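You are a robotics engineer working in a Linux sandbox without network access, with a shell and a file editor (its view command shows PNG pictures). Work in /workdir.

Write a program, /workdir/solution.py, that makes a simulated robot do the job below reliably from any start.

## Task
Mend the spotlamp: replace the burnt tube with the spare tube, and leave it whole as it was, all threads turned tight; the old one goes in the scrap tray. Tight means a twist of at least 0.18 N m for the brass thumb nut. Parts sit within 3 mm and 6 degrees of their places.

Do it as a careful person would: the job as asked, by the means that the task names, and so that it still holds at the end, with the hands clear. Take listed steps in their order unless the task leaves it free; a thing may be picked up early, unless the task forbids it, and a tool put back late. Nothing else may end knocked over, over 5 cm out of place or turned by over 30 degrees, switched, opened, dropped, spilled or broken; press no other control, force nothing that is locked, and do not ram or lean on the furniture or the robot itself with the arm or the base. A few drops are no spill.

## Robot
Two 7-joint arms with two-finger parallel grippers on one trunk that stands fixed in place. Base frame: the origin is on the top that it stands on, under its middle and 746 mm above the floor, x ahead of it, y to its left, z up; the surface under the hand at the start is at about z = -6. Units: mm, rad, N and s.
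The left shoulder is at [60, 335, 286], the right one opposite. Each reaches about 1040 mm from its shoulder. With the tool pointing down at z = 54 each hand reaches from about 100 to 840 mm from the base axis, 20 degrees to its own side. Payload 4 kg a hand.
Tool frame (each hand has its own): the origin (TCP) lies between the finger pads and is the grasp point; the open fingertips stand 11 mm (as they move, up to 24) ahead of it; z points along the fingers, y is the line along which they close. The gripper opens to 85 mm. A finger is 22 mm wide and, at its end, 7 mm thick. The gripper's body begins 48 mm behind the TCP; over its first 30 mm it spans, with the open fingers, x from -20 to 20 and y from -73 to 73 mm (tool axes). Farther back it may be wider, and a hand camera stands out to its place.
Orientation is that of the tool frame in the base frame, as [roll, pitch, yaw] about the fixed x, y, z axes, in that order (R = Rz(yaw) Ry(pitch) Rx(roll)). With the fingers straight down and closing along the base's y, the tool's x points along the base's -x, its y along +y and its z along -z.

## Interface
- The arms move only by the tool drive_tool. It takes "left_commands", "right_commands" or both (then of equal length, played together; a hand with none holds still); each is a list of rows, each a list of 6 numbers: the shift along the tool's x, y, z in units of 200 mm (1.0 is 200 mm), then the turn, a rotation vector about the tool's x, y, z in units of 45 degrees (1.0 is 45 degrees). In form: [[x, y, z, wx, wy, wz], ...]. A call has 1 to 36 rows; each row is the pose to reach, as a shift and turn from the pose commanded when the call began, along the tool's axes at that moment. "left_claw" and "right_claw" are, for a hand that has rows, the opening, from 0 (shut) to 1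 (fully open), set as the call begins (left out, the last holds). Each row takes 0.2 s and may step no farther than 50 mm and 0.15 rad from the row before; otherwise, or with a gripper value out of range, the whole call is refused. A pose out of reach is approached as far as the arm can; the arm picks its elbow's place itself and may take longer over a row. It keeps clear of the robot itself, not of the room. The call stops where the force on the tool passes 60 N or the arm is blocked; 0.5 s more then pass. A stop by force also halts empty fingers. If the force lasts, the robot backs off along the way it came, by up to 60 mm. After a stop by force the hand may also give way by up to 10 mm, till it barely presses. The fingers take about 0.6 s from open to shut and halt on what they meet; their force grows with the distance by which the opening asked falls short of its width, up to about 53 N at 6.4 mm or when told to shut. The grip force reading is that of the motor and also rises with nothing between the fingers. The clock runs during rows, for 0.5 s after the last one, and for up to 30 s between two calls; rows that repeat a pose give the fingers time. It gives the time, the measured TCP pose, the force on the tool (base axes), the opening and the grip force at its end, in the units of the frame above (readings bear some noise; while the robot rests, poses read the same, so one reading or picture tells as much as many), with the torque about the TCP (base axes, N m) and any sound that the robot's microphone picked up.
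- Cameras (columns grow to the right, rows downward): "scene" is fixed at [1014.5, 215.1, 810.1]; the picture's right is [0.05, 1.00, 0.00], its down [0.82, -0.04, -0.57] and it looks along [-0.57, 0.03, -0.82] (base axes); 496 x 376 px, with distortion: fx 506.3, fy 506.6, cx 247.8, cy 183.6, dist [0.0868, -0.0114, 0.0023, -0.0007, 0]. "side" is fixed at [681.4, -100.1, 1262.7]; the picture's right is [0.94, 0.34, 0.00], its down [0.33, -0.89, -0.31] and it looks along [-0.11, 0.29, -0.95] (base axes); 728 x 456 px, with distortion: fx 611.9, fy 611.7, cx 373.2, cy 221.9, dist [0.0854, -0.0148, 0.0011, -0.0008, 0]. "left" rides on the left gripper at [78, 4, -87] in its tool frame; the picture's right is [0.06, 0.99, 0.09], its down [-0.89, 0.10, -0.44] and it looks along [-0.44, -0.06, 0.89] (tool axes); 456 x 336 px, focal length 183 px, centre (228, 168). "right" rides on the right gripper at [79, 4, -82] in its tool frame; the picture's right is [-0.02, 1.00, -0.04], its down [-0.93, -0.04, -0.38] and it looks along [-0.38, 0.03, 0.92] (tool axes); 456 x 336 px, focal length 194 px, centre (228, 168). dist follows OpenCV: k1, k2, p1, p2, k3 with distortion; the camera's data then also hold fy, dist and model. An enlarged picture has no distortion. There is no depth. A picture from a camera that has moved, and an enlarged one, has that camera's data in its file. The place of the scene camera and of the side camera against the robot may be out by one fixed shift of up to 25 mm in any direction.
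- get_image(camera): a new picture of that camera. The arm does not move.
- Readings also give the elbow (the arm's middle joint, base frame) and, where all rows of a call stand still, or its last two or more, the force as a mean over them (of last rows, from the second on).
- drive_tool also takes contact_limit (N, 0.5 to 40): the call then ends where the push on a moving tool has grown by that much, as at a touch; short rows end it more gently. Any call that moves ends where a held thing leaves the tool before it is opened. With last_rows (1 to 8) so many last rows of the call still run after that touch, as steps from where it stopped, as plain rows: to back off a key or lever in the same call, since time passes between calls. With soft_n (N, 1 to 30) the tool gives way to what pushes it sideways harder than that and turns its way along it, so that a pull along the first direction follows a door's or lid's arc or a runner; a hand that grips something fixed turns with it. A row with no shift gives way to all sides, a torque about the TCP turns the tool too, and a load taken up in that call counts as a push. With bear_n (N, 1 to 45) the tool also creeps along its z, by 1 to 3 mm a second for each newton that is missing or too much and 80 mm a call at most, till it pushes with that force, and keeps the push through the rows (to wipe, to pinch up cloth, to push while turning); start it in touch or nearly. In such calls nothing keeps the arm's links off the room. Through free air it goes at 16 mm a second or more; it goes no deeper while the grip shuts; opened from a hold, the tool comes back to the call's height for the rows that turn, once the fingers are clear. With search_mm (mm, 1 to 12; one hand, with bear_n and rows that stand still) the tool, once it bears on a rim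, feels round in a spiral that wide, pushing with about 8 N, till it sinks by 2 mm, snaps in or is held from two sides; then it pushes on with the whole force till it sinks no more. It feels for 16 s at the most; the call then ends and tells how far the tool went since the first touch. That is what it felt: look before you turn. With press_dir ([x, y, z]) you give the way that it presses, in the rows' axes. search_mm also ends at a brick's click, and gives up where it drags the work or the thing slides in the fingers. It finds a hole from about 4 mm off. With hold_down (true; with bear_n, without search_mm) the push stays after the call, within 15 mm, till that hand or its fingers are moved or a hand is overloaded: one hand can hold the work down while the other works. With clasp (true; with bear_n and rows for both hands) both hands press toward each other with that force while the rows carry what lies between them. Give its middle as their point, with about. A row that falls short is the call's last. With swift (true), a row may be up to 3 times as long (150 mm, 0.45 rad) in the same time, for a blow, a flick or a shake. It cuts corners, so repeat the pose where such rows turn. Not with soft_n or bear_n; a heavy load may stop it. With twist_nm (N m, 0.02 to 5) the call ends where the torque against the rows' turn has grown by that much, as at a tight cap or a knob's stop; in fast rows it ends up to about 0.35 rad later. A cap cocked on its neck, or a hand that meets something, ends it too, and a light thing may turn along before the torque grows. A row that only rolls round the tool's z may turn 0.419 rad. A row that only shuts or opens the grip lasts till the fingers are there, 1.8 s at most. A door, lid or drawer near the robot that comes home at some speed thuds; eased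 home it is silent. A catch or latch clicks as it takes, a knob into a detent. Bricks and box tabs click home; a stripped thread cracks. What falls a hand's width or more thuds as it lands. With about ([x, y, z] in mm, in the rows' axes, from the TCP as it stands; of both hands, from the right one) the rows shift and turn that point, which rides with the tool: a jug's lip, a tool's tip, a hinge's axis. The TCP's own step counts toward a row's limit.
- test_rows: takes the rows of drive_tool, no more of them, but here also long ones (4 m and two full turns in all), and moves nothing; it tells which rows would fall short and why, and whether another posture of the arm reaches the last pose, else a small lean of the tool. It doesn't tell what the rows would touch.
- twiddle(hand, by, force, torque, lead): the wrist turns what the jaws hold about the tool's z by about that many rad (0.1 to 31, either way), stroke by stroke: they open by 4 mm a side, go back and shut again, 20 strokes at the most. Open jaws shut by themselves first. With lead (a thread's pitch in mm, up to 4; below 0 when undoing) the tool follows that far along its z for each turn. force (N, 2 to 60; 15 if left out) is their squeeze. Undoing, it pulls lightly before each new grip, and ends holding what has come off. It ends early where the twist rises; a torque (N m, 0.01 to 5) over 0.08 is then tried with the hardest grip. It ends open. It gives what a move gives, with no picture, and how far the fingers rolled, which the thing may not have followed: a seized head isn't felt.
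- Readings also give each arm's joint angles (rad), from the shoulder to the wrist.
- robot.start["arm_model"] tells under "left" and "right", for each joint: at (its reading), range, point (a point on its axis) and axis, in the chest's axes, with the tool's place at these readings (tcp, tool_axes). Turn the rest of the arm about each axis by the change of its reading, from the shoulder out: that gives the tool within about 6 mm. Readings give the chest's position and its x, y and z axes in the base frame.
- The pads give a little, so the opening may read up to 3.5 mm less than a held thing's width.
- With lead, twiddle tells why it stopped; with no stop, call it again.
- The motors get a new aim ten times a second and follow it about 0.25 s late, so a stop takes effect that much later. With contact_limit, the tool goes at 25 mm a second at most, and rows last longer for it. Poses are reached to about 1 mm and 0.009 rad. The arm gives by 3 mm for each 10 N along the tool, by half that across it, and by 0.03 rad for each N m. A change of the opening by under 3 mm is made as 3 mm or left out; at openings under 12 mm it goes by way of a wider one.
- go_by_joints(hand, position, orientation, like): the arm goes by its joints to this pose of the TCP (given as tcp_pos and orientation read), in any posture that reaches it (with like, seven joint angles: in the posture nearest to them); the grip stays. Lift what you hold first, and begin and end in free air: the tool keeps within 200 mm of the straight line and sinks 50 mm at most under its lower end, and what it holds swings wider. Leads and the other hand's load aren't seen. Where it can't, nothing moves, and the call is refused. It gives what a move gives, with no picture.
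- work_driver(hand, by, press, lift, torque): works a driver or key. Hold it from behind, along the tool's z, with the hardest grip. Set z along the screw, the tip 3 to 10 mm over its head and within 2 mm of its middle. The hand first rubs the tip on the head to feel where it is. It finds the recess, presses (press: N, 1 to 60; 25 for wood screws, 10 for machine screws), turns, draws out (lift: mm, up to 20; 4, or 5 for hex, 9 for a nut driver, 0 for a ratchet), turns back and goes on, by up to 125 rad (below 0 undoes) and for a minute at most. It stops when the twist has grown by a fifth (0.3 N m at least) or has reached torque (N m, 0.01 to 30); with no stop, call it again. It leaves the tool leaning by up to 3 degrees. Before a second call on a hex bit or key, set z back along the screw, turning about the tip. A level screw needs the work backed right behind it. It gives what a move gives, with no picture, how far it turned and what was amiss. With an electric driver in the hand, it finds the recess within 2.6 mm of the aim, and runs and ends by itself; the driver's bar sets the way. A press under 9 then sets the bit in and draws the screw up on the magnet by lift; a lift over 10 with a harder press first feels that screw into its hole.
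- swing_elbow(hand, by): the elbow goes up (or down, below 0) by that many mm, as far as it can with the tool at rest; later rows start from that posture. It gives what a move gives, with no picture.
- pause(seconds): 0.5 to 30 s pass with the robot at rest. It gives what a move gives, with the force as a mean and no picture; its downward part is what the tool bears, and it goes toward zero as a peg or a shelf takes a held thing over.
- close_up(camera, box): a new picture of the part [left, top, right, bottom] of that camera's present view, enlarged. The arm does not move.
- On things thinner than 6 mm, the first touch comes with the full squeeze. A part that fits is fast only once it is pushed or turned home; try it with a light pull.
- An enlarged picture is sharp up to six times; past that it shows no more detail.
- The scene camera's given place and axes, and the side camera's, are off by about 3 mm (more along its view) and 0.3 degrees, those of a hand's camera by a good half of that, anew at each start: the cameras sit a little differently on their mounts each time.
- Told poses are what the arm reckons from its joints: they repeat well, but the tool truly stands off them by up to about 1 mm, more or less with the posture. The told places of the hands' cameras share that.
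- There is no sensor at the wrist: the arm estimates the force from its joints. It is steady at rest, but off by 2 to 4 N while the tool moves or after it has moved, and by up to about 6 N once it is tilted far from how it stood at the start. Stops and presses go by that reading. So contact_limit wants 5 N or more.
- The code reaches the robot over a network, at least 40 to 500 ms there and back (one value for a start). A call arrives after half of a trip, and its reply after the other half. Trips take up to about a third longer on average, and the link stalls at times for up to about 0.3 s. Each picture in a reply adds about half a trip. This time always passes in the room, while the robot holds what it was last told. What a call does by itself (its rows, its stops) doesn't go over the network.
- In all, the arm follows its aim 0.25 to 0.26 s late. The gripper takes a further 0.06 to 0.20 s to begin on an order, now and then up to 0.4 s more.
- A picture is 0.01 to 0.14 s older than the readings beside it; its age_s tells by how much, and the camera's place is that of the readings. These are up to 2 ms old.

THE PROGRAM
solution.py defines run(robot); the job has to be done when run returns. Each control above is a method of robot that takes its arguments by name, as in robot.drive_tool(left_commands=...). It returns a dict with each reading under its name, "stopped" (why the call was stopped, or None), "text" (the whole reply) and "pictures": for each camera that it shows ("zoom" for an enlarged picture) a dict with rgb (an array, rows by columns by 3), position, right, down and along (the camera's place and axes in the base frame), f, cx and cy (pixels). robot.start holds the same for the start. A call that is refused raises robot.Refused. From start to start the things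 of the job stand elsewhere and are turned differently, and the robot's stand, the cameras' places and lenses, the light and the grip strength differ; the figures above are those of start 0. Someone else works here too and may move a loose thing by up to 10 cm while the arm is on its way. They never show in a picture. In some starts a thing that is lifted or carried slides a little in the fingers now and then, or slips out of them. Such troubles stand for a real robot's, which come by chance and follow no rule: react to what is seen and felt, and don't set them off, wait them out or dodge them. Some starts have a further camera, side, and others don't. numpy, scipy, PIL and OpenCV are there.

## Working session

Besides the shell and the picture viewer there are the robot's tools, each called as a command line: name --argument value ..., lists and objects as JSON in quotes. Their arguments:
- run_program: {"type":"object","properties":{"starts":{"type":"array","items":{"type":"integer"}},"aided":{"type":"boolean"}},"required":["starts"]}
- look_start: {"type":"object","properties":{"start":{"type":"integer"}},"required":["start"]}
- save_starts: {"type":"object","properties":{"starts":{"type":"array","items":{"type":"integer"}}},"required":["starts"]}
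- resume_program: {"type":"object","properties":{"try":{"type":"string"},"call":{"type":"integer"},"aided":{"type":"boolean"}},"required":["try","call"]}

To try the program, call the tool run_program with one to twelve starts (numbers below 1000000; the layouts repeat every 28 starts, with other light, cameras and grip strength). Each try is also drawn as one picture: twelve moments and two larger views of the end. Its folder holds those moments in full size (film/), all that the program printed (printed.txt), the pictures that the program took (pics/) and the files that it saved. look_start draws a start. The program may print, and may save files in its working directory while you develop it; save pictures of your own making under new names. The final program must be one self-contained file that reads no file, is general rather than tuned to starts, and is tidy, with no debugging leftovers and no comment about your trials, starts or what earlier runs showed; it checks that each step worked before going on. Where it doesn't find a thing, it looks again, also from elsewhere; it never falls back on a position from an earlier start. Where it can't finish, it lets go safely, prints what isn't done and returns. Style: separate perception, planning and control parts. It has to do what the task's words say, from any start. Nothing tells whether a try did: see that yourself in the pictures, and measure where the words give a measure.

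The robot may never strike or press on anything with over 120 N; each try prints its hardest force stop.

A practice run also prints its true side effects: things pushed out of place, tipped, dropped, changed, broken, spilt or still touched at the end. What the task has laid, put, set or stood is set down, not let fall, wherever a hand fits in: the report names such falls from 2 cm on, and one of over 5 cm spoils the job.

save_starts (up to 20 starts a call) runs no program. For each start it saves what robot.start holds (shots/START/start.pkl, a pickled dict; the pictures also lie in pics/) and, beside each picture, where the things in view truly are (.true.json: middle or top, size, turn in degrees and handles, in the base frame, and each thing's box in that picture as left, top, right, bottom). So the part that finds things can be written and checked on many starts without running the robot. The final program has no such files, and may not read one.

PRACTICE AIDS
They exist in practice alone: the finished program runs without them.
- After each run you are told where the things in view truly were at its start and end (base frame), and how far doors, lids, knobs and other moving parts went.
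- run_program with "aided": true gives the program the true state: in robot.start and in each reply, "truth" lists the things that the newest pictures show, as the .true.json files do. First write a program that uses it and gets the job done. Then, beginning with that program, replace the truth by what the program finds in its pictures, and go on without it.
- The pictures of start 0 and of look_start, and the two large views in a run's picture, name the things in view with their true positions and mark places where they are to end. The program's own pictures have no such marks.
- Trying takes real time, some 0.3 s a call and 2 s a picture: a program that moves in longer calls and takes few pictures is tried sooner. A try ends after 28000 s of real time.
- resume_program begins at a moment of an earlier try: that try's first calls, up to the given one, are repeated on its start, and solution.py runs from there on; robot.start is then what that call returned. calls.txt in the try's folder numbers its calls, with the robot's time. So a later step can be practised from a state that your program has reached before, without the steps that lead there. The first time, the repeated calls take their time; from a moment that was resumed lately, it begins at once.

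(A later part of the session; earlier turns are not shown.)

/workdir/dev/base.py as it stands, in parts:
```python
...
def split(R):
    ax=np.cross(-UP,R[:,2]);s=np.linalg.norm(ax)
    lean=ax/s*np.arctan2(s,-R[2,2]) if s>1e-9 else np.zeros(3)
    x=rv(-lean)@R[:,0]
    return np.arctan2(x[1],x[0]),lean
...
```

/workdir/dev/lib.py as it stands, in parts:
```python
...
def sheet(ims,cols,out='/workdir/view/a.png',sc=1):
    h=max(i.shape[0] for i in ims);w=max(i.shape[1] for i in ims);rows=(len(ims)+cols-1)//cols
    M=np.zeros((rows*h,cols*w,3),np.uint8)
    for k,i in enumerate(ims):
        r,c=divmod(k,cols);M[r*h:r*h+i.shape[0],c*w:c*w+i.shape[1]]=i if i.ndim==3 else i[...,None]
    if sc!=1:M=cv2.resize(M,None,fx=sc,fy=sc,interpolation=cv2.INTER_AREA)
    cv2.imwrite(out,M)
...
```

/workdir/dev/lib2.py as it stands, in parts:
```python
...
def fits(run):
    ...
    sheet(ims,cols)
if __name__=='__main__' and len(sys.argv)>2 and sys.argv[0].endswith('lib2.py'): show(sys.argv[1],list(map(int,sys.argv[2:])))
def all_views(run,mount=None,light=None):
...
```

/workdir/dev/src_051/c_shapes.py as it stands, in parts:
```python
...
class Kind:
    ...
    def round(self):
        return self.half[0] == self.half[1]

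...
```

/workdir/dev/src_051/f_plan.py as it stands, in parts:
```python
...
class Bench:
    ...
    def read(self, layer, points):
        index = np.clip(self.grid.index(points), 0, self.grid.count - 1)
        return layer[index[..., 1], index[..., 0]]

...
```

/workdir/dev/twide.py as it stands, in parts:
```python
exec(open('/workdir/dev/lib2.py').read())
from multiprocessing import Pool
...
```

```bash
cd /workdir && for s in 129 135; do echo == $s; tail -62 runs/051_start$s/calls.txt | cut -c1-130 | head -30; ls runs/051_start$s/pics | tail -4; done; grep -n -i "60 N\|force on the tool pass\|blocked" runs/051_start136/calls.txt | cut -c1-300; head -3 runs/051_start136/calls.txt | cut -c1-300; cat dev/lib.py
```

```text
== 129
420 1341.6 s drive_tool
421 1346.6 s twiddle
422 1346.8 s get_image
423 1348.8 s drive_tool
424 1353.9 s twiddle
425 1354.0 s get_image
426 1356.0 s drive_tool
427 1368.4 s twiddle
428 1370.3 s drive_tool
429 1370.5 s close_up
430 1374.2 s drive_tool
431 1374.4 s close_up
432 1376.1 s drive_tool
433 1376.2 s close_up
434 1376.5 s close_up
435 1381.6 s drive_tool
436 1381.8 s close_up
437 1387.3 s drive_tool
438 1387.5 s close_up
439 1389.5 s drive_tool
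440 1391.2 s drive_tool
441 1394.6 s drive_tool
442 1394.8 s close_up
443 1395.1 s close_up
444 1400.4 s drive_tool
445 1400.6 s close_up
446 1406.3 s drive_tool
447 1406.5 s close_up
448 1408.3 s drive_tool
449 1410.1 s drive_tool
516_zoom.json
516_zoom.png
519_zoom.json
519_zoom.png
== 135
370 1134.9 s close_up
371 1135.0 s close_up
372 1138.8 s drive_tool
373 1138.8 s close_up
374 1141.5 s drive_tool
375 1141.6 s close_up
376 1144.0 s drive_tool
377 1145.0 s drive_tool
378 1145.9 s drive_tool
379 1147.5 s drive_tool
380 1149.1 s drive_tool
381 1150.3 s drive_tool
382 1151.8 s drive_tool
383 1153.4 s drive_tool
384 1155.3 s drive_tool
385 1155.4 s close_up
386 1158.2 s drive_tool
387 1158.3 s close_up
388 1158.4 s close_up
389 1158.5 s close_up
390 1158.6 s close_up
391 1160.3 s drive_tool
392 1160.4 s close_up
393 1164.6 s drive_tool
394 1164.6 s close_up
395 1164.7 s close_up
396 1167.3 s drive_tool
397 1167.4 s close_up
398 1170.0 s drive_tool
399 1170.1 s close_up
461_zoom.json
461_zoom.png
464_zoom.json
464_zoom.png
1 1.7 s drive_tool
2 5.7 s drive_tool
3 7.5 s drive_tool
import glob,json,pickle,sys,time
def trace(*a): pass
for _f in sorted(glob.glob('/workdir/src/*.py')): exec(compile(open(_f).read(),_f,'exec'))
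np.set_printoptions(precision=2,suppress=True,linewidth=200)
def load(f):
    j=json.load(open(f.replace('.png','.json')));p={k:(np.array(v) if isinstance(v,list) else v) for k,v in j.items()};p['rgb']=cv2.imread(f)[:,:,::-1].copy();return p
def overlay(shape,pose,scale,view,k=2):
    im=cv2.resize(view.rgb[:,:,::-1],None,fx=k,fy=k,interpolation=cv2.INTER_CUBIC)
    m=match_edges(shape,pose,scale,view,.8)
    if m is None:return im
    pts,e,_=misses(m,pose,scale)
    for q,w,x in zip(view.project(pts),m.weights,e):
        cv2.circle(im,tuple(int(round(((a+.5)*k-.5)*16)) for a in q),16,(0,255,0) if w>.15 and abs(x)<.3 else (0,255,255) if w>.15 and abs(x)<.6 else (0,0,255),-1,cv2.LINE_AA,4)
    return im
def sheet(ims,cols,out='/workdir/view/a.png',sc=1):
    h=max(i.shape[0] for i in ims);w=max(i.shape[1] for i in ims);rows=(len(ims)+cols-1)//cols
    M=np.zeros((rows*h,cols*w,3),np.uint8)
    for k,i in enumerate(ims):
        r,c=divmod(k,cols);M[r*h:r*h+i.shape[0],c*w:c*w+i.shape[1]]=i if i.ndim==3 else i[...,None]
    if sc!=1:M=cv2.resize(M,None,fx=sc,fy=sc,interpolation=cv2.INTER_AREA)
    cv2.imwrite(out,M)
def edge_report(shape,items,width=1.2):
    """items: (pose,scale,views). per-edge 3D shift (and radius change) that the pictures ask for"""
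    D={}
    for pose,scale,views in items:
        for v in views:
            m=match_edges(shape,pose,scale,v,width)
            if m is None:continue
            p,e,s=misses(m,pose,scale)
            for n in set(m.numbers):
                k=m.numbers==n;D.setdefault(n,[]).append(np.c_[s[k]@pose.R,e[k],m.weights[k],m.local[k]])
    for n in sorted(D):
        A=np.concatenate(D[n])
        if n<len(shape.edges): c=shape.edges[n][:,0].mean(0);t=shape.edges[n][:,1].mean(0);rnd=norm(t)<.5;out=unit(A[:,5:]-c)
        else: c=shape.rods[n-len(shape.edges)][0].mean(0);t=shape.rods[n-len(shape.edges)][1];rnd=True;d=A[:,5:]-c;out=unit(d-np.outer(d@t,t))
        J=np.c_[A[:,:3],(A[:,:3]*out).sum(1)*rnd];x=np.zeros(4)
        for _ in range(8):
            r=A[:,3]+J@x;w=A[:,4]/(1+(r/.25)**2);x=-np.linalg.solve(J.T@(J*w[:,None])+.01*w.sum()*np.eye(4)*.3+1e-6*np.eye(4),J.T@(w*A[:,3]))
        print(' ',n,np.round(c,1),'o' if rnd else '-','d',np.round(x if rnd else x[:3],2),'mad %.2f w %.2f n %d'%(np.median(abs(r)),A[:,4].mean(),len(A)))
def survey(run):
    side,p,yaw,s,log=pickle.load(open(run+'/survey.pkl','rb'))
    return side,level(p,yaw),s,[(t,View(pic,None,T and Pose(*T),w)) for t,pic,T,w in log]
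```

```bash
cd /workdir && python3 - <<'E'
exec(open('/workdir/dev/lib.py').read())
ims=[]
for s in (129,135):
    F=sorted(glob.glob(f'runs/051_start{s}/pics/*.png'))[-2:]
    ims+=[cv2.imread(f) for f in F];print(F)
    F=sorted(glob.glob(f'runs/051_start{s}/film/*.png'));print([f.split('/')[-1] for f in F][-3:])
sheet(ims,4)
E
```

```text
['runs/051_start129/pics/516_zoom.png', 'runs/051_start129/pics/519_zoom.png']
['09_1017s.png', '10_1247s.png', '11_1474s.png']
['runs/051_start135/pics/461_zoom.png', 'runs/051_start135/pics/464_zoom.png']
['09_791s.png', '10_1073s.png', '11_1210s.png']
```

View /workdir/view/a.png

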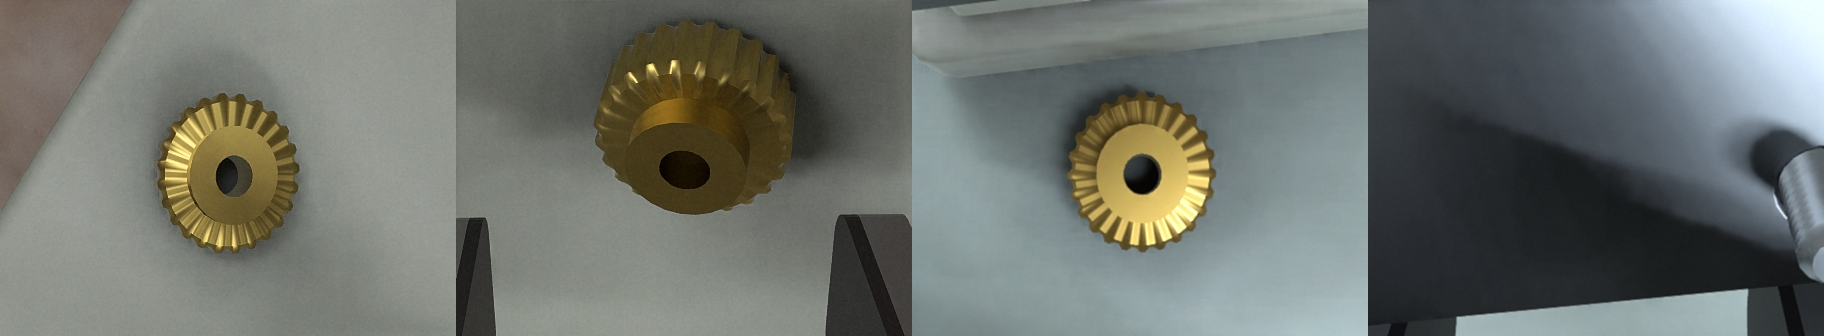

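```bash
cd /workdir && cat src/f_plan.py; sed -n 88,150p src/c_shapes.py; sed -n 18,110p src/a_geometry.py
```

```text
# ======================================================================================
# Planning
# ======================================================================================

SHOULDERS = {"left": vec(60, 335, 286), "right": vec(60, -335, 286)}
WRIST_TO_TCP, LEAST_REACH, EASY_REACH, FULL_REACH = 309.5, 250., 712., 731.
HAND_BALLS = np.array([(0, 0, 0, 24), (0, 36, -45, 36), (0, -36, -45, 36), (82, 0, -102, 34),
                       (0, 0, -110, 48), (0, 0, -180, 48), (0, 0, -250, 48)], float)
OPEN_FINGER_BALLS = np.array([(0, 46, -4, 16), (0, -46, -4, 16)], float)
FINGER_WIDTH, FINGER_THICKNESS, TUBE_GAP = 22., 7., 4.
POSTS = [at_height(foot + 50 * towards(angle), z) for foot in (np.zeros(3), *SHOULDERS.values())
         for angle in np.linspace(-2, 2, 9) for z in range(0, 300, 25)]   # the trunk and the arms' feet


def stretch_to(side, tool):
    """How far the wrist is from the shoulder with the tool at this pose."""
    return norm(tool.p - WRIST_TO_TCP * tool.R[:, 2] - SHOULDERS[side])


def azimuth(side, point):
    return bearing(point - SHOULDERS[side])


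def wrist_angle(side, tool):
    """The tool's heading against the arm's: the wrist's stops lie near a half turn."""
    return wrap(heading_and_lean(tool.R)[0] - azimuth(side, tool.p))


def lean_into_reach(side, tool, about=None, reach=FULL_REACH):
    """Lean the tool about a point by as little as brings the wrist within the arm's range."""
    about = tool((0, 0, 24)) if about is None else about
    axis = np.cross(towards(azimuth(side, about)), UP) * np.sign(stretch_to(side, tool) - 500)
    for _ in range(70):
        if LEAST_REACH <= stretch_to(side, tool) <= reach:
            break
        tool = tool.turned(0.0125 * axis, about)
    return tool


def choose_side(lamp):
    """The arm that reaches both nuts best."""
    return min(SHOULDERS, key=lambda side: max(apart(lamp((x, 0, 0)), SHOULDERS[side]) for x in (-STUD_X, STUD_X)))


def stations(side, wrist, start, target):
    """Two poses as (x, y, z, heading, lean), the way round between them that avoids the wrist's stops."""
    first, last = (np.hstack([pose.p, *heading_and_lean(pose.R)]) for pose in (start, target))
    swing = azimuth(side, target.p) - azimuth(side, start.p)
    last[3] = first[3] + wrap(wrist + last[3] - first[3] - swing) - wrist + swing
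    return first, last


def path_through(side, stops, stride=45.):
    """Poses along straight lines from station to station, with a short rest at each."""
    path = []
    for a, b in zip(stops, stops[1:]):
        step = b - a
        count = int(max(norm(step[:3]) / stride, (abs(step[3]) + norm(step[4:])) / 0.135)) + 1
        path += [*np.linspace(a, b, count + 1)[1:], b] if step.any() else []
    return [lean_into_reach(side, Pose(s[:3], tool_axes(s[3], s[4:]))) for s in path + [stops[-1]]]


def overlap(places, place, half, other_half):
    """At which of the places (rows of x, y and yaw) a rectangle meets another one at `place`."""
    offset = (places[:, 0] - place[0]) + 1j * (places[:, 1] - place[1])
    cos, sin = np.abs(np.cos(places[:, 2] - place[2])), np.abs(np.sin(places[:, 2] - place[2]))
    meets = np.ones(len(places), bool)
    for yaw, own, other in ((places[:, 2], half, other_half), (place[2], other_half, half)):
        local = offset * np.exp(-1j * yaw)
        meets &= np.abs(local.real) < own[0] + other[0] * cos + other[1] * sin
        meets &= np.abs(local.imag) < own[1] + other[0] * sin + other[1] * cos
    return meets


def grip_on(kind, scale, heading, flank=1, along=0., pitch=0., roll=0.):
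    """The tool's pose in the part's frame. Pitch raises the camera's side, roll goes round the part.

    However the tool leans, the lowest corner of its fingers goes no deeper than the part's pinch.
    """
    tips = vec(*kind.pinch) * (1, flank, 1) * scale + along * EX
    sag = (FINGER_WIDTH / 2 * abs(np.sin(pitch))
           + (kind.width / 2 + TUBE_GAP + FINGER_THICKNESS) * abs(np.sin(roll)))
    tips[2] = (tips[2] + sag) / np.cos(pitch)
    upright = Pose(tips + UP * tip_ahead(kind.width * scale), tool_axes(heading))
    return upright.turned(upright.R[:, 1] * pitch, along * EX).turned(EX * roll, along * EX)


class Bench:
    """What stands on the table and where it is bare; from that, the ways, grips and places for one arm."""

    def __init__(self, side, pairs, lamp, scale):
        self.side, self.scale, self.grid = side, scale, Grid(lamp.p, 700, 4.)
        self.low = bare_table([pair[0] for pair in pairs], self.grid, lamp) | self.by_lamp(lamp, 25)
        self.headroom = self.depth(self.low)
        tall = tall_things(pairs, lamp.p[2])
        unknown = self.grid.points(lamp.p[2])[::3, ::3][~self.low[::3, ::3]]
        self.tall = KDTree(np.vstack([POSTS, whole_boards(tall[~self.by_lamp(lamp, 20, tall)], unknown)]))
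        self.leeway = self.tall.query(self.grid.points(lamp.p[2] + 80), distance_upper_bound=200)[0]
        self.snags = []   # poses of the tool on the way to which it has met something

    def by_lamp(self, lamp, margin, points=None):
        """Which points, or cells of the map, lie over the lamp or within a margin round it."""
        local = np.abs(lamp.inverse()(self.grid.points(0.) if points is None else points))
        return (local[..., :2] < np.multiply(HOUSING.half, self.scale) + margin).all(-1)

    def depth(self, cells):
        """How far each cell lies inside the cells given; below zero, outside."""
        return self.grid.cell * (ndimage.distance_transform_edt(cells) - ndimage.distance_transform_edt(~cells))

    def read(self, layer, points):
        index = np.clip(self.grid.index(points), 0, self.grid.count - 1)
        return layer[index[..., 1], index[..., 0]]

    def clearance(self, tool, balls=HAND_BALLS):
        """The gap between the hand and the nearest tall thing."""
        return min((self.tall.query(tool(balls[:, :3]))[0] - balls[:, 3]).min(), 100)

    def safe_height(self, tool, balls, lamp):
        """The least height of the TCP at which the balls pass over the lamp and low things."""
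        centres = tool(balls[:, :3])
        ground = np.where(self.by_lamp(lamp, 25 + balls[:, 3:], centres), 94 * self.scale + 14, 46)
        return (lamp.p[2] + ground + balls[:, 3] + tool.p[2] - centres[:, 2]).max()

    def route(self, wrist, start, target, balls, lamp, stride):
        """A way up, across and down on which the balls clear the lamp, low things and tall things."""
        first, last = stations(self.side, wrist, start, target)
        aside = np.r_[np.cross(unit(at_height(target.p - start.p, 0)), UP), np.zeros(4)]
        best = (np.inf, None)
        for detour, share in [(0, 0.5)] + list(product((0, -60, 60, -120, 120, -190, 190), (0.5, 0, 1))):
            middle = (first + last) / 2 + detour * aside
            middle[3] = first[3] + share * (last[3] - first[3])
            stops = np.array([first, last] if (detour, share) == (0, 0.5) else [first, middle, last])
            height = max(self.safe_height(pose, balls, lamp) for pose in path_through(self.side, stops))
            stops[stops[:, 2] < height - 3, 2] = height
            path = path_through(self.side, [first, *stops, last], stride)
            lack = sum(max(35 - self.clearance(pose, balls), 0) ** 3 for pose in path)
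            best = min(best, (lack / 400 + len(path), path), key=lambda pair: pair[0])
            if not lack:
                break
        return best[1]

    def places_for(self, kind, lamp):
        """Where a part could lie, best first, as rows of x, y, yaw and cost."""
        shoulder = at_height(SHOULDERS[self.side], 0)
        room = self.depth(self.low & ~self.by_lamp(lamp, 40 if kind.round else 25))
        centres = self.grid.points(lamp.p[2])[::2, ::2].reshape(-1, 3)
        past_trunk = norm(np.linspace(shoulder, centres, 12), axis=2).min(0)
        centres = centres[(centres[:, 0] > 130) & (past_trunk > 175) & (self.read(room, centres) > 30)]
        outline = np.array(list(product(np.linspace(-1, 1, 7), np.linspace(-1, 1, 4), [0.])))
        outline *= vec(*kind.half, 0) * self.scale
        pinches = vec(*kind.pinch) * [(1, 1, 0), (1, -1, 0)] * self.scale
        rows = []
        for twist in (0.,) if kind.round else np.radians(np.arange(-90, 91, 15)):
            turned = level((0, 0, 0), lamp.yaw + twist)
            gap = self.read(room, centres[:, None] + turned(outline)).min(1)
            spans = norm(centres[:, None] + turned(pinches) - shoulder, axis=2)
            cost = norm(centres - lamp.p, axis=1) + 40 * abs(twist) + 8 * np.maximum(35 - gap, 0)
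            cost += np.maximum(115 - self.read(self.headroom, centres), 0)
            cost += 1.5 * np.maximum(LEAST_REACH + 35 - spans.min(1), 0)
            for share in (0.25, 0.5, 0.75, 1.):
                passing = lamp.p + share * (centres - lamp.p)
                swept = passing[:, None] + level((0, 0, 0), lamp.yaw + share * twist)(outline)
                cost += 8 * share * np.maximum(70 - self.read(self.leeway, swept), 0).max(1)
                cost += 4 * share * np.maximum(160 - self.read(self.leeway, passing), 0)
            fit = (gap > 10) & (spans.max(1) > LEAST_REACH + 5) & (spans.max(1) < EASY_REACH - 30)
            rows.append(np.column_stack([centres[:, :2], np.full(len(cost), turned.yaw), cost])[fit])
        rows = np.concatenate(rows)
        return rows[np.argsort(rows[:, 3])]

    def clear_of(self, kind, places, others):
        """The places at which a part leaves room for the fingers beside the others, given as (kind, pose)."""
        for other, pose in others:
            halves = (np.multiply(k.half, self.scale) + (11 if k.half[1] > 20 else 20) for k in (kind, other))
            places = places[~overlap(places, (*pose.p[:2], pose.yaw), *halves)]
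        return places

    def lay_out(self, kinds, lamp, obstacles):
        """Places for parts that are clear of each other and of the obstacles."""
        options = [self.clear_of(kind, self.places_for(kind, lamp), obstacles) for kind in kinds]
        for fineness in (16, 40, 90):
            layouts = []
            for ranks in product(np.linspace(0, 0.999, fineness) ** 2, repeat=min(2, len(kinds) - 1)):
                taken, total = [], 0.
                for kind, places, rank in zip_longest(kinds, options, ranks, fillvalue=0):
                    places = self.clear_of(kind, places, taken)
                    if not len(places):
                        break
                    x, y, yaw, cost = places[int(rank * len(places))]
                    taken.append((kind, level((x, y, lamp.p[2] + kind.rest * self.scale), yaw)))
                    total += cost
                else:
                    layouts.append((total, [pose for _, pose in taken]))
            trace("layouts", fineness, len(layouts))  # DEV
            if layouts:
                return min(layouts, key=lambda pair: pair[0])[1]
        raise Trouble("there is no room on the table to lay the parts aside")

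    def awkwardness(self, tool):
        """A cost for holding the tool so: out of reach, near the wrist's stops or close to something."""
        wrist = abs(wrist_angle(self.side, tool))
        stretch = stretch_to(self.side, tool.shifted(20 * UP))
        unknown_ground = np.clip(15 - self.read(self.headroom, tool(HAND_BALLS[1:4, :3])), 0, 80).sum()
        return (40 * max(stretch - EASY_REACH, LEAST_REACH + 10 - stretch, 0) + 10 * wrist + 600 * max(wrist - 2.1, 0)
                + 0.2 * unknown_ground + 0.2 * max(45 - self.clearance(tool), 0) ** 2)

    def choose_grip(self, kind, source, goal, lamp):
        """The grip that suits both taking the part and putting it at its goal."""
        if kind.round:
            grips = [(grip_on(kind, self.scale, heading), 0.) for heading in np.radians(np.arange(0, 360, 30))]
        elif kind.tubular:
            rolls = (0.,) if self.by_lamp(lamp, 0, source.p) else np.linspace(-0.18, 0.18, 7)
            grips = [(grip_on(kind, self.scale, heading, 1, along, pitch, roll),
                      abs(along) + 250 * abs(pitch) + 600 * abs(roll))
                     for heading, along, pitch, roll in product((0., np.pi), (0., -10., 10.),
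                                                                np.arange(-0.32, 0.75, 0.08), rolls)]
        else:
            grips = [(grip_on(kind, self.scale, heading, flank), 0.) for heading in (0., np.pi) for flank in (1, -1)]
        best = (np.inf, None)
        for grip, price in sorted(grips, key=lambda pair: pair[1]):
            cost = price + self.strain(source * grip, lamp) if price < best[0] else np.inf
            if cost < best[0]:
                cost += self.choose_put(kind, grip.inverse(), goal, lamp)[1]
            best = min(best, (cost, grip), key=lambda pair: pair[0])
        return best[1]

    def choose_put(self, kind, held, goal, lamp):
        """The tool's pose that has the held part lie at its goal, and the cost of that pose."""
        if kind.round:
            options = [(level(goal.p, yaw), 0.) for yaw in np.radians(np.arange(0, 360, 30))]
        elif kind.tubular:
            upright = -np.arctan2(held.R[2, 1], -held.R[2, 2])
            rolls = (0.,) if self.by_lamp(lamp, 0, goal.p) else np.arange(-0.5, 0.55, 0.1)
            options = [(Pose(way.p, way.R @ turn(EX * (upright + roll))), 250 * abs(roll))
                       for way in (goal, goal.half_turned()) for roll in rolls]
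        else:
            options = [(goal, 0.)]
        tools = [(pose * held.inverse(), price) for pose, price in options]
        return min(((tool, price + self.strain(tool, lamp)) for tool, price in tools), key=lambda pair: pair[1])

    def strain(self, tool, lamp):
        """The awkwardness of a low pose: knuckles and camera may meet the lamp, or what they have met before."""
        again = sum(np.exp(-(norm(tool.p - snag.p) / 12) ** 2) * (tool.R[:, 1] @ snag.R[:, 1]) ** 4
                    for snag in self.snags)
        cost = self.awkwardness(tool) + 200 * again
        if self.by_lamp(lamp, 5, tool((0, 0, 20))):
            return cost
        outside = np.abs((lamp.inverse() * tool)(HAND_BALLS[1:4, :3])) - vec(*HOUSING.half, 90) * self.scale
        return cost + (np.maximum(HAND_BALLS[1:4, 3] + 3 - norm(np.maximum(outside, 0), axis=1), 0) ** 2).sum()


def colour_masks(rgb, view):
    """Which of these pixels of a view have each of the colours that matter here, once its cast is taken out."""
    rgb = np.asarray(rgb / view.white, np.float32)
    hsv = cv2.cvtColor(rgb.reshape(-1, 1, 3), cv2.COLOR_RGB2HSV).reshape(rgb.shape) * (1, 1, view.white.max())
    (red, green, blue), (hue, saturation, value) = np.moveaxis(rgb, -1, 0), np.moveaxis(hsv, -1, 0)
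    lit = value > 25
    return {"gold": (hue > 32) & (hue < 66) & (saturation > 0.24) & (red > 0.25),
            "brassy": (hue > 30) & (hue < 78) & (saturation > 0.15) & lit,   # gold, also where it glares
            "red": ((hue > 340) | (hue < 19)) & (saturation > 0.33) & lit,
            "purple": (hue > 235) & (hue < 305) & (saturation > 0.15) & lit,
            "blue": (blue > 1.07 * np.maximum(red, green) + 0.035) & (green > 0.94 * red),
            "pale": (value > 0.6 * view.light) & (saturation < 0.35),
            "dark": (value < 0.72 * view.light) & ((saturation < 0.3) | ~lit)}


def mirrored(xs, ys, z):
    return np.array([(s * x, y, z) for s in (-1, 1) for x in xs for y in ys], float)


@dataclass(eq=False)
class Kind:
    """What a part looks like and how it is held."""
    shape: Shape
    half: tuple                   # half its length and width
    top: float                    # the height of its main edges over its origin
    colour: str
    marks: np.ndarray             # points that have that colour
    pinch: tuple = (0., 0., 0.)   # where the fingertips go
    width: float = 0.             # its width there
    seat: float = 0.              # the height of its origin in the lamp
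    rest: float = 0.              # and on the table
    play: tuple = (15, 15, 8, 0.1, 0.1, 0.2)     # how far it may lie off a guess
    slack: tuple = (6, 1, 4, 0.1, 0.15, 0.02)    # how far it may shift in the fingers
    least: float = 0.72                          # the share of its edges that has to show

    @property
    def round(self):
        return self.half[0] == self.half[1]

    @property
    def tubular(self):
        return self.rest > 0

    def corners(self, start=-1., end=1.):
        """The corners of its top between two shares of its half length."""
        return np.array([(x * self.half[0], y * self.half[1], self.top) for x in (start, end) for y in (-1, 1)])


END_BAR = (70, 76, 82, 90), (-40, -25, -12, 12, 25, 40)
HOUSING = Kind(housing_shape(), (BASE_X, BASE_Y), BLOCK_TOP, "pale", mirrored(*END_BAR, BLOCK_TOP),
               play=LYING, least=0.64)
RETAINER = Kind(plate_shape(52.3, (64.7, 44), 0, 11.2), (PLATE_X, 53), 11.2, "dark", mirrored(*END_BAR, 11.2),
                pinch=(0, 48.15, 1.5), width=8.3, seat=BLOCK_TOP)
SCREEN = Kind(screen_shape(), (PLATE_X, 57), 6, "purple", mirrored(*END_BAR, 6),
              pinch=(0, 54.35, 8.5), width=4.7, seat=59.8)
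GRILLE = Kind(grille_shape(), (PLATE_X, 51), 4.2, "dark", mirrored((9, 15, 19, 23), (0,), 26),
              pinch=(0, 0, 11), width=6.8, seat=65.5)
SPARE = Kind(tube_shape((47, 51.4, 56.2)), (TUBE_HALF, 8), 0, "blue", mirrored((48.4, 49.2, 50), (-3, 0, 3), 6.6),
             pinch=(0, 0, -6), width=2 * TUBE_RADIUS, seat=SEAT_Z, rest=TUBE_RADIUS,
             play=(15, 15, 12, FIXED, 0.15, 0.2), slack=(6, 1, 4, FIXED, 0.15, 0.02))
BURNT = replace(SPARE, shape=tube_shape((25.3, 56.2)), colour="dark", marks=mirrored((32, 40, 48), (-3, 0, 3), 6.6),
                play=(15, 15, 0.5, FIXED, 0.005, 0.2), slack=(6, 1, 0.3, FIXED, 0.01, 0.02))
NUT = Kind(nut_shape(), (NUT_RADIUS, NUT_RADIUS), NUT_HEIGHT, "brassy", mirrored((5, 7, 9), (-4, 0, 4), NUT_HEIGHT),
# ======================================================================================
# Geometry
# ======================================================================================

EX, EY, UP = np.eye(3)
norm = np.linalg.norm


class Trouble(Exception):
    """A step could not be done."""


def vec(*values):
    return np.array(values, float)


def unit(v):
    return v / np.maximum(norm(v, axis=-1, keepdims=True), 1e-9)


def wrap(angle, period=2 * np.pi):
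    return (angle + period / 2) % period - period / 2


def turn(rotvec):
    return Rotation.from_rotvec(rotvec).as_matrix()


def turn_of(matrix):
    return Rotation.from_matrix(matrix).as_rotvec()


def bearing(v):
    return np.arctan2(v[1], v[0])


def towards(angle):
    return vec(np.cos(angle), np.sin(angle), 0)


def both_ways(angle):
    return angle, angle + np.pi


def at_height(point, z):
    return vec(point[0], point[1], z)


def apart(a, b):
    """Distance as seen from above."""
    return norm(a[:2] - b[:2])


@dataclass
class Pose:
    p: np.ndarray
    R: np.ndarray

    def __call__(self, points):
        return np.asarray(points, float) @ self.R.T + self.p

    def __mul__(self, other):
        return Pose(self(other.p), self.R @ other.R)

    def inverse(self):
        return Pose(-self.R.T @ self.p, self.R.T)

    def shifted(self, by):
        return Pose(self.p + by, self.R)

    def turned(self, rotvec, about):
        R = turn(rotvec)
        return Pose(about + R @ (self.p - about), R @ self.R)

    def part_way(self, share):
        return Pose(share * self.p, turn(share * turn_of(self.R)))

    def half_turned(self):
        """The same place, turned end for end."""
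        return Pose(self.p, self.R @ np.diag([-1., -1., 1.]))

    def facing(self, direction):
        """Of the two ways round, the one whose x axis lies nearer to the direction."""
        return self if self.R[:, 0] @ direction >= 0 else self.half_turned()

    def unrolled(self):
        """The same x axis, with the y axis level."""
        return self.turned(-self.R[:, 0] * np.arctan2(self.R[2, 1], self.R[2, 2]), self.p)

    @property
    def yaw(self):
        return bearing(self.R[:, 0])
```

```bash
cd /workdir && sed -n 150,160p src/c_shapes.py; sed -n 110,150p src/a_geometry.py; grep -n -B3 -A14 "left the" runs/044_start116/log.txt | cut -c1-170 | head -40; grep -c "" runs/044_start116/calls.txt; python3 - <<'E'
exec(open('/workdir/dev/lib2.py').read().replace("__name__=='__main__'","False"))
F,P,get,_=fits('044_start116')
idx=[i for i,f in enumerate(F) if f[2]=='NUT'][-14:]
print(idx,[ (F[i][0],np.round(F[i][3][0])) for i in idx][:4])
ims=[get(i)[4][0].rgb[:,:,::-1] for i in idx][:8]
sheet(ims,4,sc=.75)
E
```

```text
NUT = Kind(nut_shape(), (NUT_RADIUS, NUT_RADIUS), NUT_HEIGHT, "brassy", mirrored((5, 7, 9), (-4, 0, 4), NUT_HEIGHT),
           pinch=(0, 0, 3), width=2 * NUT_RADIUS, seat=NUT_SEAT,
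           play=(15, 15, 0.3, FIXED, FIXED, FIXED), slack=(4, 1, 0.3, FIXED, FIXED, FIXED))
TRAY = Kind(tray_shape(), (TRAY_X, TRAY_Y), TRAY_TOP, "red", mirrored((20, 45, 70), (-38, 38), 24),
            play=(15, 15, 3, FIXED, FIXED, 0.2))
SHUT_LAMP = grille_shape(GRILLE.seat)
STUDS = add_studs(Shape(), NUT_SEAT)



    @property
    def tilt(self):
        return np.arccos(np.clip(self.R[2, 2], -1, 1))


def level(point, yaw):
    return Pose(np.array(point, float), turn(UP * yaw))


def tool_axes(heading, lean=(0., 0., 0.)):
    """Fingers down with the tool's x (the camera's side) along the heading, then leant."""
    return turn(lean) @ turn(UP * heading) @ np.diag([1., -1., -1.])


def heading_and_lean(R):
    axis = np.cross(-UP, R[:, 2])
    lean = unit(axis) * np.arctan2(norm(axis), -R[2, 2])
    return bearing(turn(-lean) @ R[:, 0]), lean


def tip_ahead(opening):
    """How far the fingertips stand ahead of the TCP: they swing on links as the grip opens."""
    return np.interp(opening, (0, 20, 40, 60, 85), (24, 23.7, 22, 18.5, 11))


360-396 drive l 2  t 945.1 [437.4, 81.7, 22.8] h-33.5 [ 0.4 -0.1] F [1.1, 0.3, 0.7] Tz 0.03 w 36.7 g 0.1 j -0.028 j1 -0.0 e597  
361-397 drive l 3 {'left_c': 0.0} t 946.7 [437.5, 82.0, 22.5] h-33.5 [ 0.4 -0.1] F [1.8, 0.1, 0.8] Tz 0.02 w 23.2 g 78.3 j -0.026 j1 -0.0 e597  
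362-398 drive l 5 {'contac': 10} t 948.3 [437.4, 82.1, 44.3] h-33.5 [ 0.4 -0.1] F [1.5, 0.9, 0.8] Tz -0.15 w 23.2 g 78.7 j -0.026 j1 -0.0 e609  
363:399 drive l 14  t 950.4 [508.2, 155.1, 134.9] h-23.1 [-0.   0.1] F [1.3, 0.2, 0.5] Tz 0.09 w 0.0 g 62.5 j 0.063 j1 0.0 e637 STOP stopped in row 8 (left hand): the hel
364:  * SETBACK stopped in row 8 (left hand): the held thing left the tool; the commanded pose is now the measured one
365-400 drive l 3 {'left_c': 0.09} t 951.8 [508.3, 155.1, 135.2] h-23.1 [-0.1  0. ] F [1.7, 0.2, 0.4] Tz 0.02 w 8.1 g 0.0 j 0.063 j1 0.0 e637  
366-401 drive l 5  t 953.4 [508.1, 155.1, 165.4] h-23.1 [-0.1  0. ] F [1.2, 0.3, 0.5] Tz 0.07 w 8.1 g 0.0 j 0.059 j1 0.0 e646  
367-402 drive l 4 {'left_c': 1.0} t 954.8 [439.3, 184.1, 146.2] h-21.7 [-0.   0.1] F [2.4, -1.0, 1.5] Tz 0.01 w 85.3 g 0.1 j 0.04 j1 0.0 e668  
368-  * #75 recognise NUT [510.16 154.92  64.84] yaw 6.5 tilt 0.0 d [ 1.8  -0.18 -0.06] sup 0.17 col 0.00 ('TRUE', [471.0, 122.0, 7.0], 91.0, 90, -10.0)
369-404 drive l 5 {'left_c': 1.0} t 957.0 [502.4, 157.9, 251.7] h-22.2 [-0.1 -0.1] F [0.5, -0.8, 2.2] Tz -0.19 w 85.3 g 0.1 j 0.038 j1 0.0 e667  
370-  * rated [(np.float64(0.93), array([467.,  27.,  -4.])), (np.float64(0.81), array([467., 122.,  -4.]))]
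371-409 drive l 9 {'left_c': 1.0} t 960.0 [437.3, 123.8, 76.1] h0.9 [0.3 0. ] F [2.2, 1.2, 1.5] Tz 0.04 w 85.3 g 0.0 j -0.442 j1 0.1 e633  
372-  * #76 recognise NUT [465.24 123.11  -4.48] yaw 0.3 tilt 0.0 d [-2.17  0.73 -0.07] sup 0.70 col 0.63 ('TRUE', [471.0, 122.0, 7.0], 91.0, 90, -10.0)
373-  * rated [(np.float64(0.86), array([490.,  52.,  65.])), (np.float64(0.52), array([486., 125.,  65.]))]
374-411 drive l 9 {'left_c': 1.0} t 963.1 [447.3, 82.0, 147.2] h-33.1 [-0.3 -0.1] F [2.9, -1.5, 0.1] Tz -0.04 w 85.3 g 0.1 j -0.023 j1 -0.1 e649  
375-  * #77 recognise NUT [481.9   45.49  65.41] yaw 5.8 tilt 0.0 d [-8.76 -5.64  0.52] sup 0.20 col 0.00 ('TRUE', [469.0, 26.0, 3.0], 95.0, 0, -5.0)
376-  * rated [(np.float64(0.73), array([494.,  56.,  79.])), (np.float64(0.63), array([490., 125.,  79.]))]
377-413 drive l 3 {'left_c': 1.0} t 964.9 [431.7, 97.1, 159.8] h-32.6 [ 0.3 -0.2] F [2.0, -1.5, 1.0] Tz -0.17 w 85.3 g 0.0 j -0.03 j1 -0.1 e661  
378-  * #78 recognise NUT [483.23  50.1   79.33] yaw 1.3 tilt 0.0 d [-11.16  -5.83   0.52] sup 0.20 col 0.16 ('TRUE', [469.0, 26.0, 3.0], 95.0, 0, -5.0)
--
538-602 drive l 3 {'left_c': 0.4} t 1186.5 [664.1, 231.2, 97.1] h-0.0 [-0.3 -0.5] F [1.2, 0.0, -0.6] Tz -0.03 w 34.3 g 0.1 j -0.262 j1 -0.1 e545  
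539-603 drive l 3  t 1187.7 [663.3, 231.2, 97.0] h0.0 [-0.2 -0. ] F [1.5, -0.6, 0.2] Tz -0.06 w 34.3 g 0.0 j -0.262 j1 -0.1 e544  
540-604 twidd l 0 {'by': 16.0, 'force': 50.0, 'torque': 0.06, 'lead': 1.0} t 1190.1 [663.6, 231.2, 99.9] h0.0 [-0.2 -0. ] F [2.5, -0.6, 0.5] Tz -0.07 w 0.0 g 57.4 j -0.26
541:  * SETBACK the far thumb nut has left the fingers
542-605 drive l 3 {'left_c': 0.09} t 1191.5 [663.6, 231.0, 100.2] h-0.0 [-0.2 -0.1] F [2.2, 0.6, 1.0] Tz -0.04 w 8.1 g 0.4 j -0.262 j1 -0.1 e545  
543-606 drive l 6  t 1193.3 [663.9, 231.3, 130.2] h-0.0 [-0.2 -0.1] F [2.4, -0.9, -0.3] Tz -0.03 w 8.1 g 0.0 j -0.255 j1 -0.1 e555  
544-607 drive l 4 {'left_c': 1.0} t 1194.8 [589.8, 245.4, 151.9] h-9.9 [ 0.3 -0.1] F [2.2, -1.3, 0.3] Tz -0.17 w 85.3 g 0.1 j -0.124 j1 -0.1 e611  
545-  * #116 recognise NUT [653.71 227.93  71.22] yaw -0.0 tilt 0.6 d [-9.82 -3.61  0.51] sup 0.62 col 0.37 ('TRUE', [646.0, 226.0, 72.0], 131.0, 178, 64.0)
546-609 drive l 5 {'left_c': 1.0} t 1197.0 [656.5, 233.9, 257.6] h-9.4 [-0.2  0.1] F [2.5, 0.0, -1.0] Tz -0.16 w 85.3 g 0.0 j -0.077 j1 -0.1 e586  
547-  * rated [(np.float64(0.89), array([621., 228.,  -4.]))]
548-  * rated [(np.float64(0.82), array([644., 227.,  65.]))]
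549-614 drive l 5 {'left_c': 1.0} t 1199.3 [615.2, 234.2, 145.5] h-10.4 [-0.1  0. ] F [2.6, -0.5, 0.0] Tz 0.14 w 85.3 g 0.1 j -0.108 j1 -0.1 e593  
550-  * #117 recognise NUT [643.62 227.09  64.51] yaw -7.3 tilt 0.0 d [-0.36 -0.2  -0.39] sup 0.84 col 0.89 ('TRUE', [646.0, 226.0, 72.0], 131.0, 178, 64.0)
551-616 drive l 5 {'left_c': 0.43} t 1201.6 [643.9, 227.3, 123.4] h-7.7 [ 0.2 -0.2] F [1.8, -0.4, 0.8] Tz -0.16 w 36.5 g 0.1 j -0.152 j1 -0.1 e568  
552-  * #118 recognise NUT [643.43 226.93  64.52] yaw -7.3 tilt 0.0 d [-0.17 -0.19  0.01] sup 0.81 col 0.79 ('TRUE', [646.0, 226.0, 72.0], 131.0, 178, 64.0)
553-618 drive l 9 {'contac': 6.5} t 1204.2 [643.5, 226.7, 90.5] h-7.7 [ 0.2 -0.2] F [2.1, -1.0, 0.8] Tz 0.05 w 36.5 g 0.1 j -0.173 j1 -0.1 e555  
554-  * short -0.447 [-0.12 -0.39]
555-619 drive l 3 {'left_c': 0.0} t 1205.8 [643.6, 226.7, 91.0] h-7.7 [ 0.2 -0.2] F [2.2, -0.7, 1.5] Tz 0.05 w 23.5 g 78.7 j -0.173 j1 -0.1 e555  
629
[102, 105, 106, 107, 108, 109, 112, 113, 115, 116, 117, 118, 119, 120] [(534, array([466., 124.,  -4.])), (541, array([465., 123.,  -4.])), (548, array([468., 123.,  -4.])), (555, array([468., 123.,  -4.]))]
```

View /workdir/view/a.png

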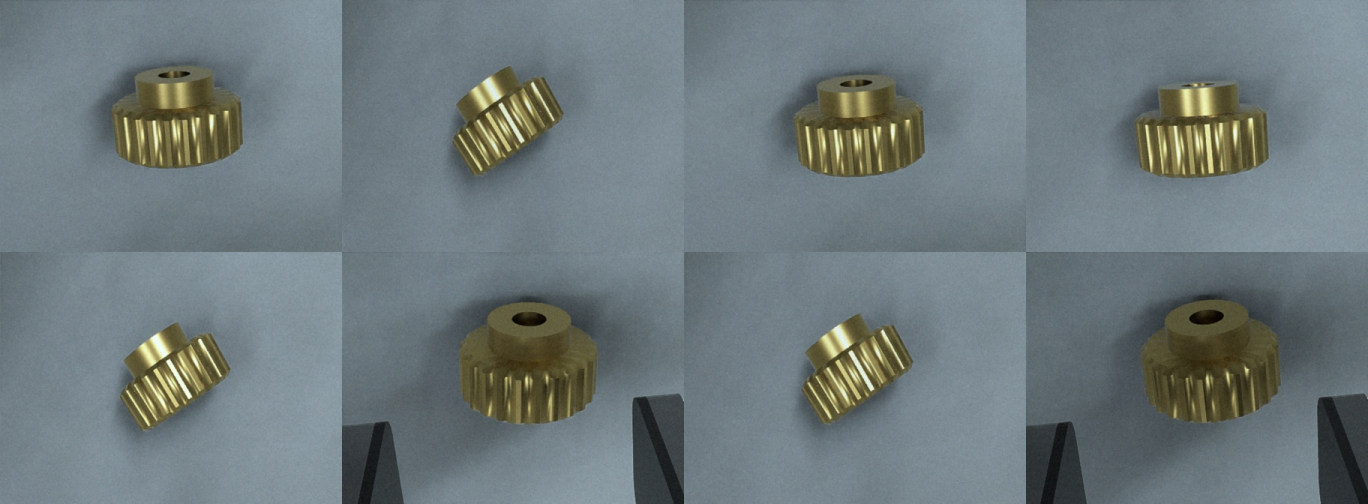

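```bash
cd /workdir && md5sum solution.py && diff -rq src dev/src_051; ls runs/051_start127/film | tail -4; cat runs/051_start136/printed.txt; grep -v "drive_tool$\|close_up$\|get_image$\|twiddle$" runs/051_start136/calls.txt | head; cat dev/wrap.py; cat dev/x_drop.py; cat dev/ed.py
```

```text
8c6e7d521d7f09b7ae803806c4f98151  solution.py
08_859s.png
09_1218s.png
10_1500s.png
11_1881s.png
The spotlamp is mended.

# ---------------- DEV WRAPPER
import pickle, base64, zlib, io, traceback, time
np.set_printoptions(precision=2, suppress=True, linewidth=250)
_LOG = open('log.txt', 'w'); _FITS = []; _N = [0]; _TRUTH = []
_KINDS = dict(RETAINER=RETAINER, SCREEN=SCREEN, GRILLE=GRILLE, SPARE=SPARE, BURNT=BURNT, NUT=NUT, TRAY=TRAY)
_TN = dict(RETAINER='tube retainer', SCREEN='filter screen', GRILLE='safety grille', SPARE='spare tube', BURNT='burnt tube', NUT='brass thumb nut', TRAY='scrap tray')
def _nm(o): return next((k for k, v in globals().items() if v is o and k.isupper()), '?')
def _f(x): return '%.3f' % x if isinstance(x, (float, np.floating)) else str(x).replace('\n', '')
def trace(*a):
    if len(a) == 6 and isinstance(a[3], Fit):
        tag, kind, guess, fit, share, views = a; n = _nm(kind)
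        T = [t for t in _TRUTH if t['name'] == _TN.get(n, 'lamp housing')]
        t = min(T, key=lambda t: apart(np.array(t['centre']), fit.pose.p), default=None)
        _FITS.append((_N[0], tag, n, (guess.p, guess.R), (fit.pose.p, fit.pose.R), fit.scale, [(getattr(v, 'call', -1), v.mount, v.tool and (v.tool.p, v.tool.R), v.opening, v.light) for v in views]))
        a = ('#%d' % (len(_FITS) - 1), tag, n, fit.pose.p, 'yaw %.1f tilt %.1f' % (np.degrees(fit.pose.yaw), np.degrees(fit.pose.tilt)), 'd', guess.R.T @ (fit.pose.p - guess.p), 'sup %.2f col %.2f' % (fit.support, share), t and ('TRUE', t['centre'], t['yaw'], t['tilt'], t['foot_top_z'][0]))
        if tag == 'watch':
            H = [t for t in _TRUTH if t['name'] in ('lamp housing', 'safety grille')]; Q = sorted((t for t in _TRUTH if t['name'] == 'brass thumb nut'), key=lambda t: apart(np.array(t['centre']), views[0].tool.p))
            if H and Q: a += ('REL %.0f' % ((Q[0]['yaw'] - H[0]['yaw'] + 180) % 360 - 180),)
    print('  *', *map(_f, a), file=_LOG, flush=True)
_vi = View.__init__
def _vinit(self, *a, **k): _vi(self, *a, **k); self.call = _N[0]
View.__init__ = _vinit
class _Proxy:
    def __init__(s, r): s._r = r; s.start = r.start; s.Refused = r.Refused
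    def __getattr__(s, name):
        def call(**k):
            r = getattr(s._r, name)(**k); _N[0] += 1
            if r.get('truth'): _TRUTH[:] = r['truth']
            r.pop('truth', None)
            for c, p in r.get('pictures', {}).items(): _PICS[_N[0]] = dict(p, rgb=cv2.imencode('.jpg', np.asarray(p['rgb'])[:, :, ::-1], [cv2.IMWRITE_JPEG_QUALITY, 97, cv2.IMWRITE_JPEG_SAMPLING_FACTOR, cv2.IMWRITE_JPEG_SAMPLING_FACTOR_444])[1])
            if 'left_tcp_pos' in r and name not in ('get_image', 'close_up'):
                h = k.get('hand') or ('left' if 'left_commands' in k else 'right' if 'right_commands' in k else _SIDE[0]); _SIDE[0] = h
                hd, le = heading_and_lean(Rotation.from_euler('xyz', r[h + '_orientation']).as_matrix())
                ex = [x[:150] for x in r['text'].split('\n') if not x.startswith(('left_', 'right_', 'chest', 'time_s', 'left joints', 'right joints', 'stopped', 'strokes'))]
                o = {a[:6]: (round(b, 2) if isinstance(b, float) else b) for a, b in k.items() if 'commands' not in a and a != 'hand'}
                print(_N[0], name[:5], h[0], len(k.get(h + '_commands', [])), o or '', 't', r['time_s'], r[h + '_tcp_pos'], 'h%.1f' % np.degrees(hd), np.degrees(le[:2]).round(1), 'F', r[h + '_wrist_force'], 'Tz', r[h + '_wrist_torque'][2], 'w', r[h + '_grip_width'], 'g', r[h + '_grasp_force'], 'j', r[h + '_joint angles'][6], 'j1 %.1f e%.0f' % (r[h + '_joint angles'][0] + azimuth(h, vec(*r[h + '_tcp_pos'])), r[h + '_elbow'][2]), ('STOP ' + r['stopped'][:130].replace('the force on the tool changed by as much as was asked', 'touch').split('; the commanded')[0]) if r['stopped'] else '', ex or '', file=_LOG, flush=True)
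            return r
        return call
_PICS = {}; _SIDE = ['left']
class _P(pickle.Pickler):
    def persistent_id(s, o):
        if isinstance(o, _Proxy): return 'robot'
        if isinstance(o, (Kind, Shape)): return _nm(o)
        if isinstance(o, type) and globals().get(o.__name__) is o and o.__module__ == Job.__module__: return o.__name__
def _dump(job):
    b = io.BytesIO(); _P(b).dump(job.__dict__); return zlib.compress(b.getvalue())
def _undump(data, robot):
    class U(pickle.Unpickler):
        def persistent_load(s, i): return robot if i == 'robot' else globals()[i]
    return U(io.BytesIO(zlib.decompress(data))).load()
_run, _steps = run, Job.steps
def _dev_steps(job):
    first = 0
    if _RESUME:
        first, _N[0], data = _RESUME; job.__dict__.update(_undump(base64.b64decode(data), job.robot)); job.fitter.hand.reply = job.robot.start
    out = []
    for i, st in list(enumerate(_steps(job)))[first:_LAST]:
        k = next(j for j, x in enumerate(st) if callable(x))
        def f(*a, i=i, g=st[k]):
            if i: open('state_%d_%d.bin' % (i, _N[0]), 'wb').write(_dump(job))
            print('== step', i, g.__name__, [getattr(x, 'name', x) for x in a], 'call', _N[0], file=_LOG, flush=True)
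            return g(*a)
        out.append((*st[:k], f, *st[k + 1:]))
    _JOB.append(job)
    return out
Job.steps = _dev_steps; _JOB = []
def run(robot):
    t0 = time.time()
    try:
        _run(_Proxy(robot))
        if 'extra' in globals(): extra(_JOB[0])
    except Exception: print(traceback.format_exc()[-700:]); print(traceback.format_exc(), file=_LOG, flush=True)
    finally: pickle.dump((_FITS, _PICS), open('fits.pkl', 'wb')); print('real %.0f s cpu %.0f' % (time.time() - t0, time.process_time()), file=_LOG, flush=True)
Hand.foresight = 0.3

_lift = Fitter.lift; _DONE = set(); _RNG = []
def _dlift(self, part, held):
    key = (part.name, part.fitted)
    _lift(self, part, held)
    if not _RNG: _RNG.append(np.random.default_rng(int(abs(sum(self.hand.robot.start['left_tcp_pos'])) * 10 + self.scale * 1e4)))
    if key not in _DONE:
        _DONE.add(key)
        if _RNG[0].random() < (0.5 if part.kind.tubular else 0.3 if part.kind is NUT else 0.2):
            h = _RNG[0].uniform(1, 35); trace('DROP', key, h); print('DROP', key, round(h))
            self.hand.travel(self.hand.pose.shifted(h * UP))
            self.hand.drive([Pose(-UP * z, np.eye(3)) for z in (3, 10, 25)], self.hand.opening + 9)
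            self.hand.set_fingers(0)
            raise Trouble('x')
Fitter.lift = _dlift
import re
def sub(f, old, new, n=1):
    p='/workdir/src/'+f; s=open(p).read()
    assert s.count(old)==n, (f, s.count(old), old)
    open(p,'w').write(s.replace(old,new))
def between(f, a, b, new):
    p='/workdir/src/'+f; s=open(p).read()
    assert s.count(a)==1, (f,a,s.count(a))
    i=s.index(a); j=s.index(b,i+1)
    open(p,'w').write(s[:i]+new+s[j:])
```

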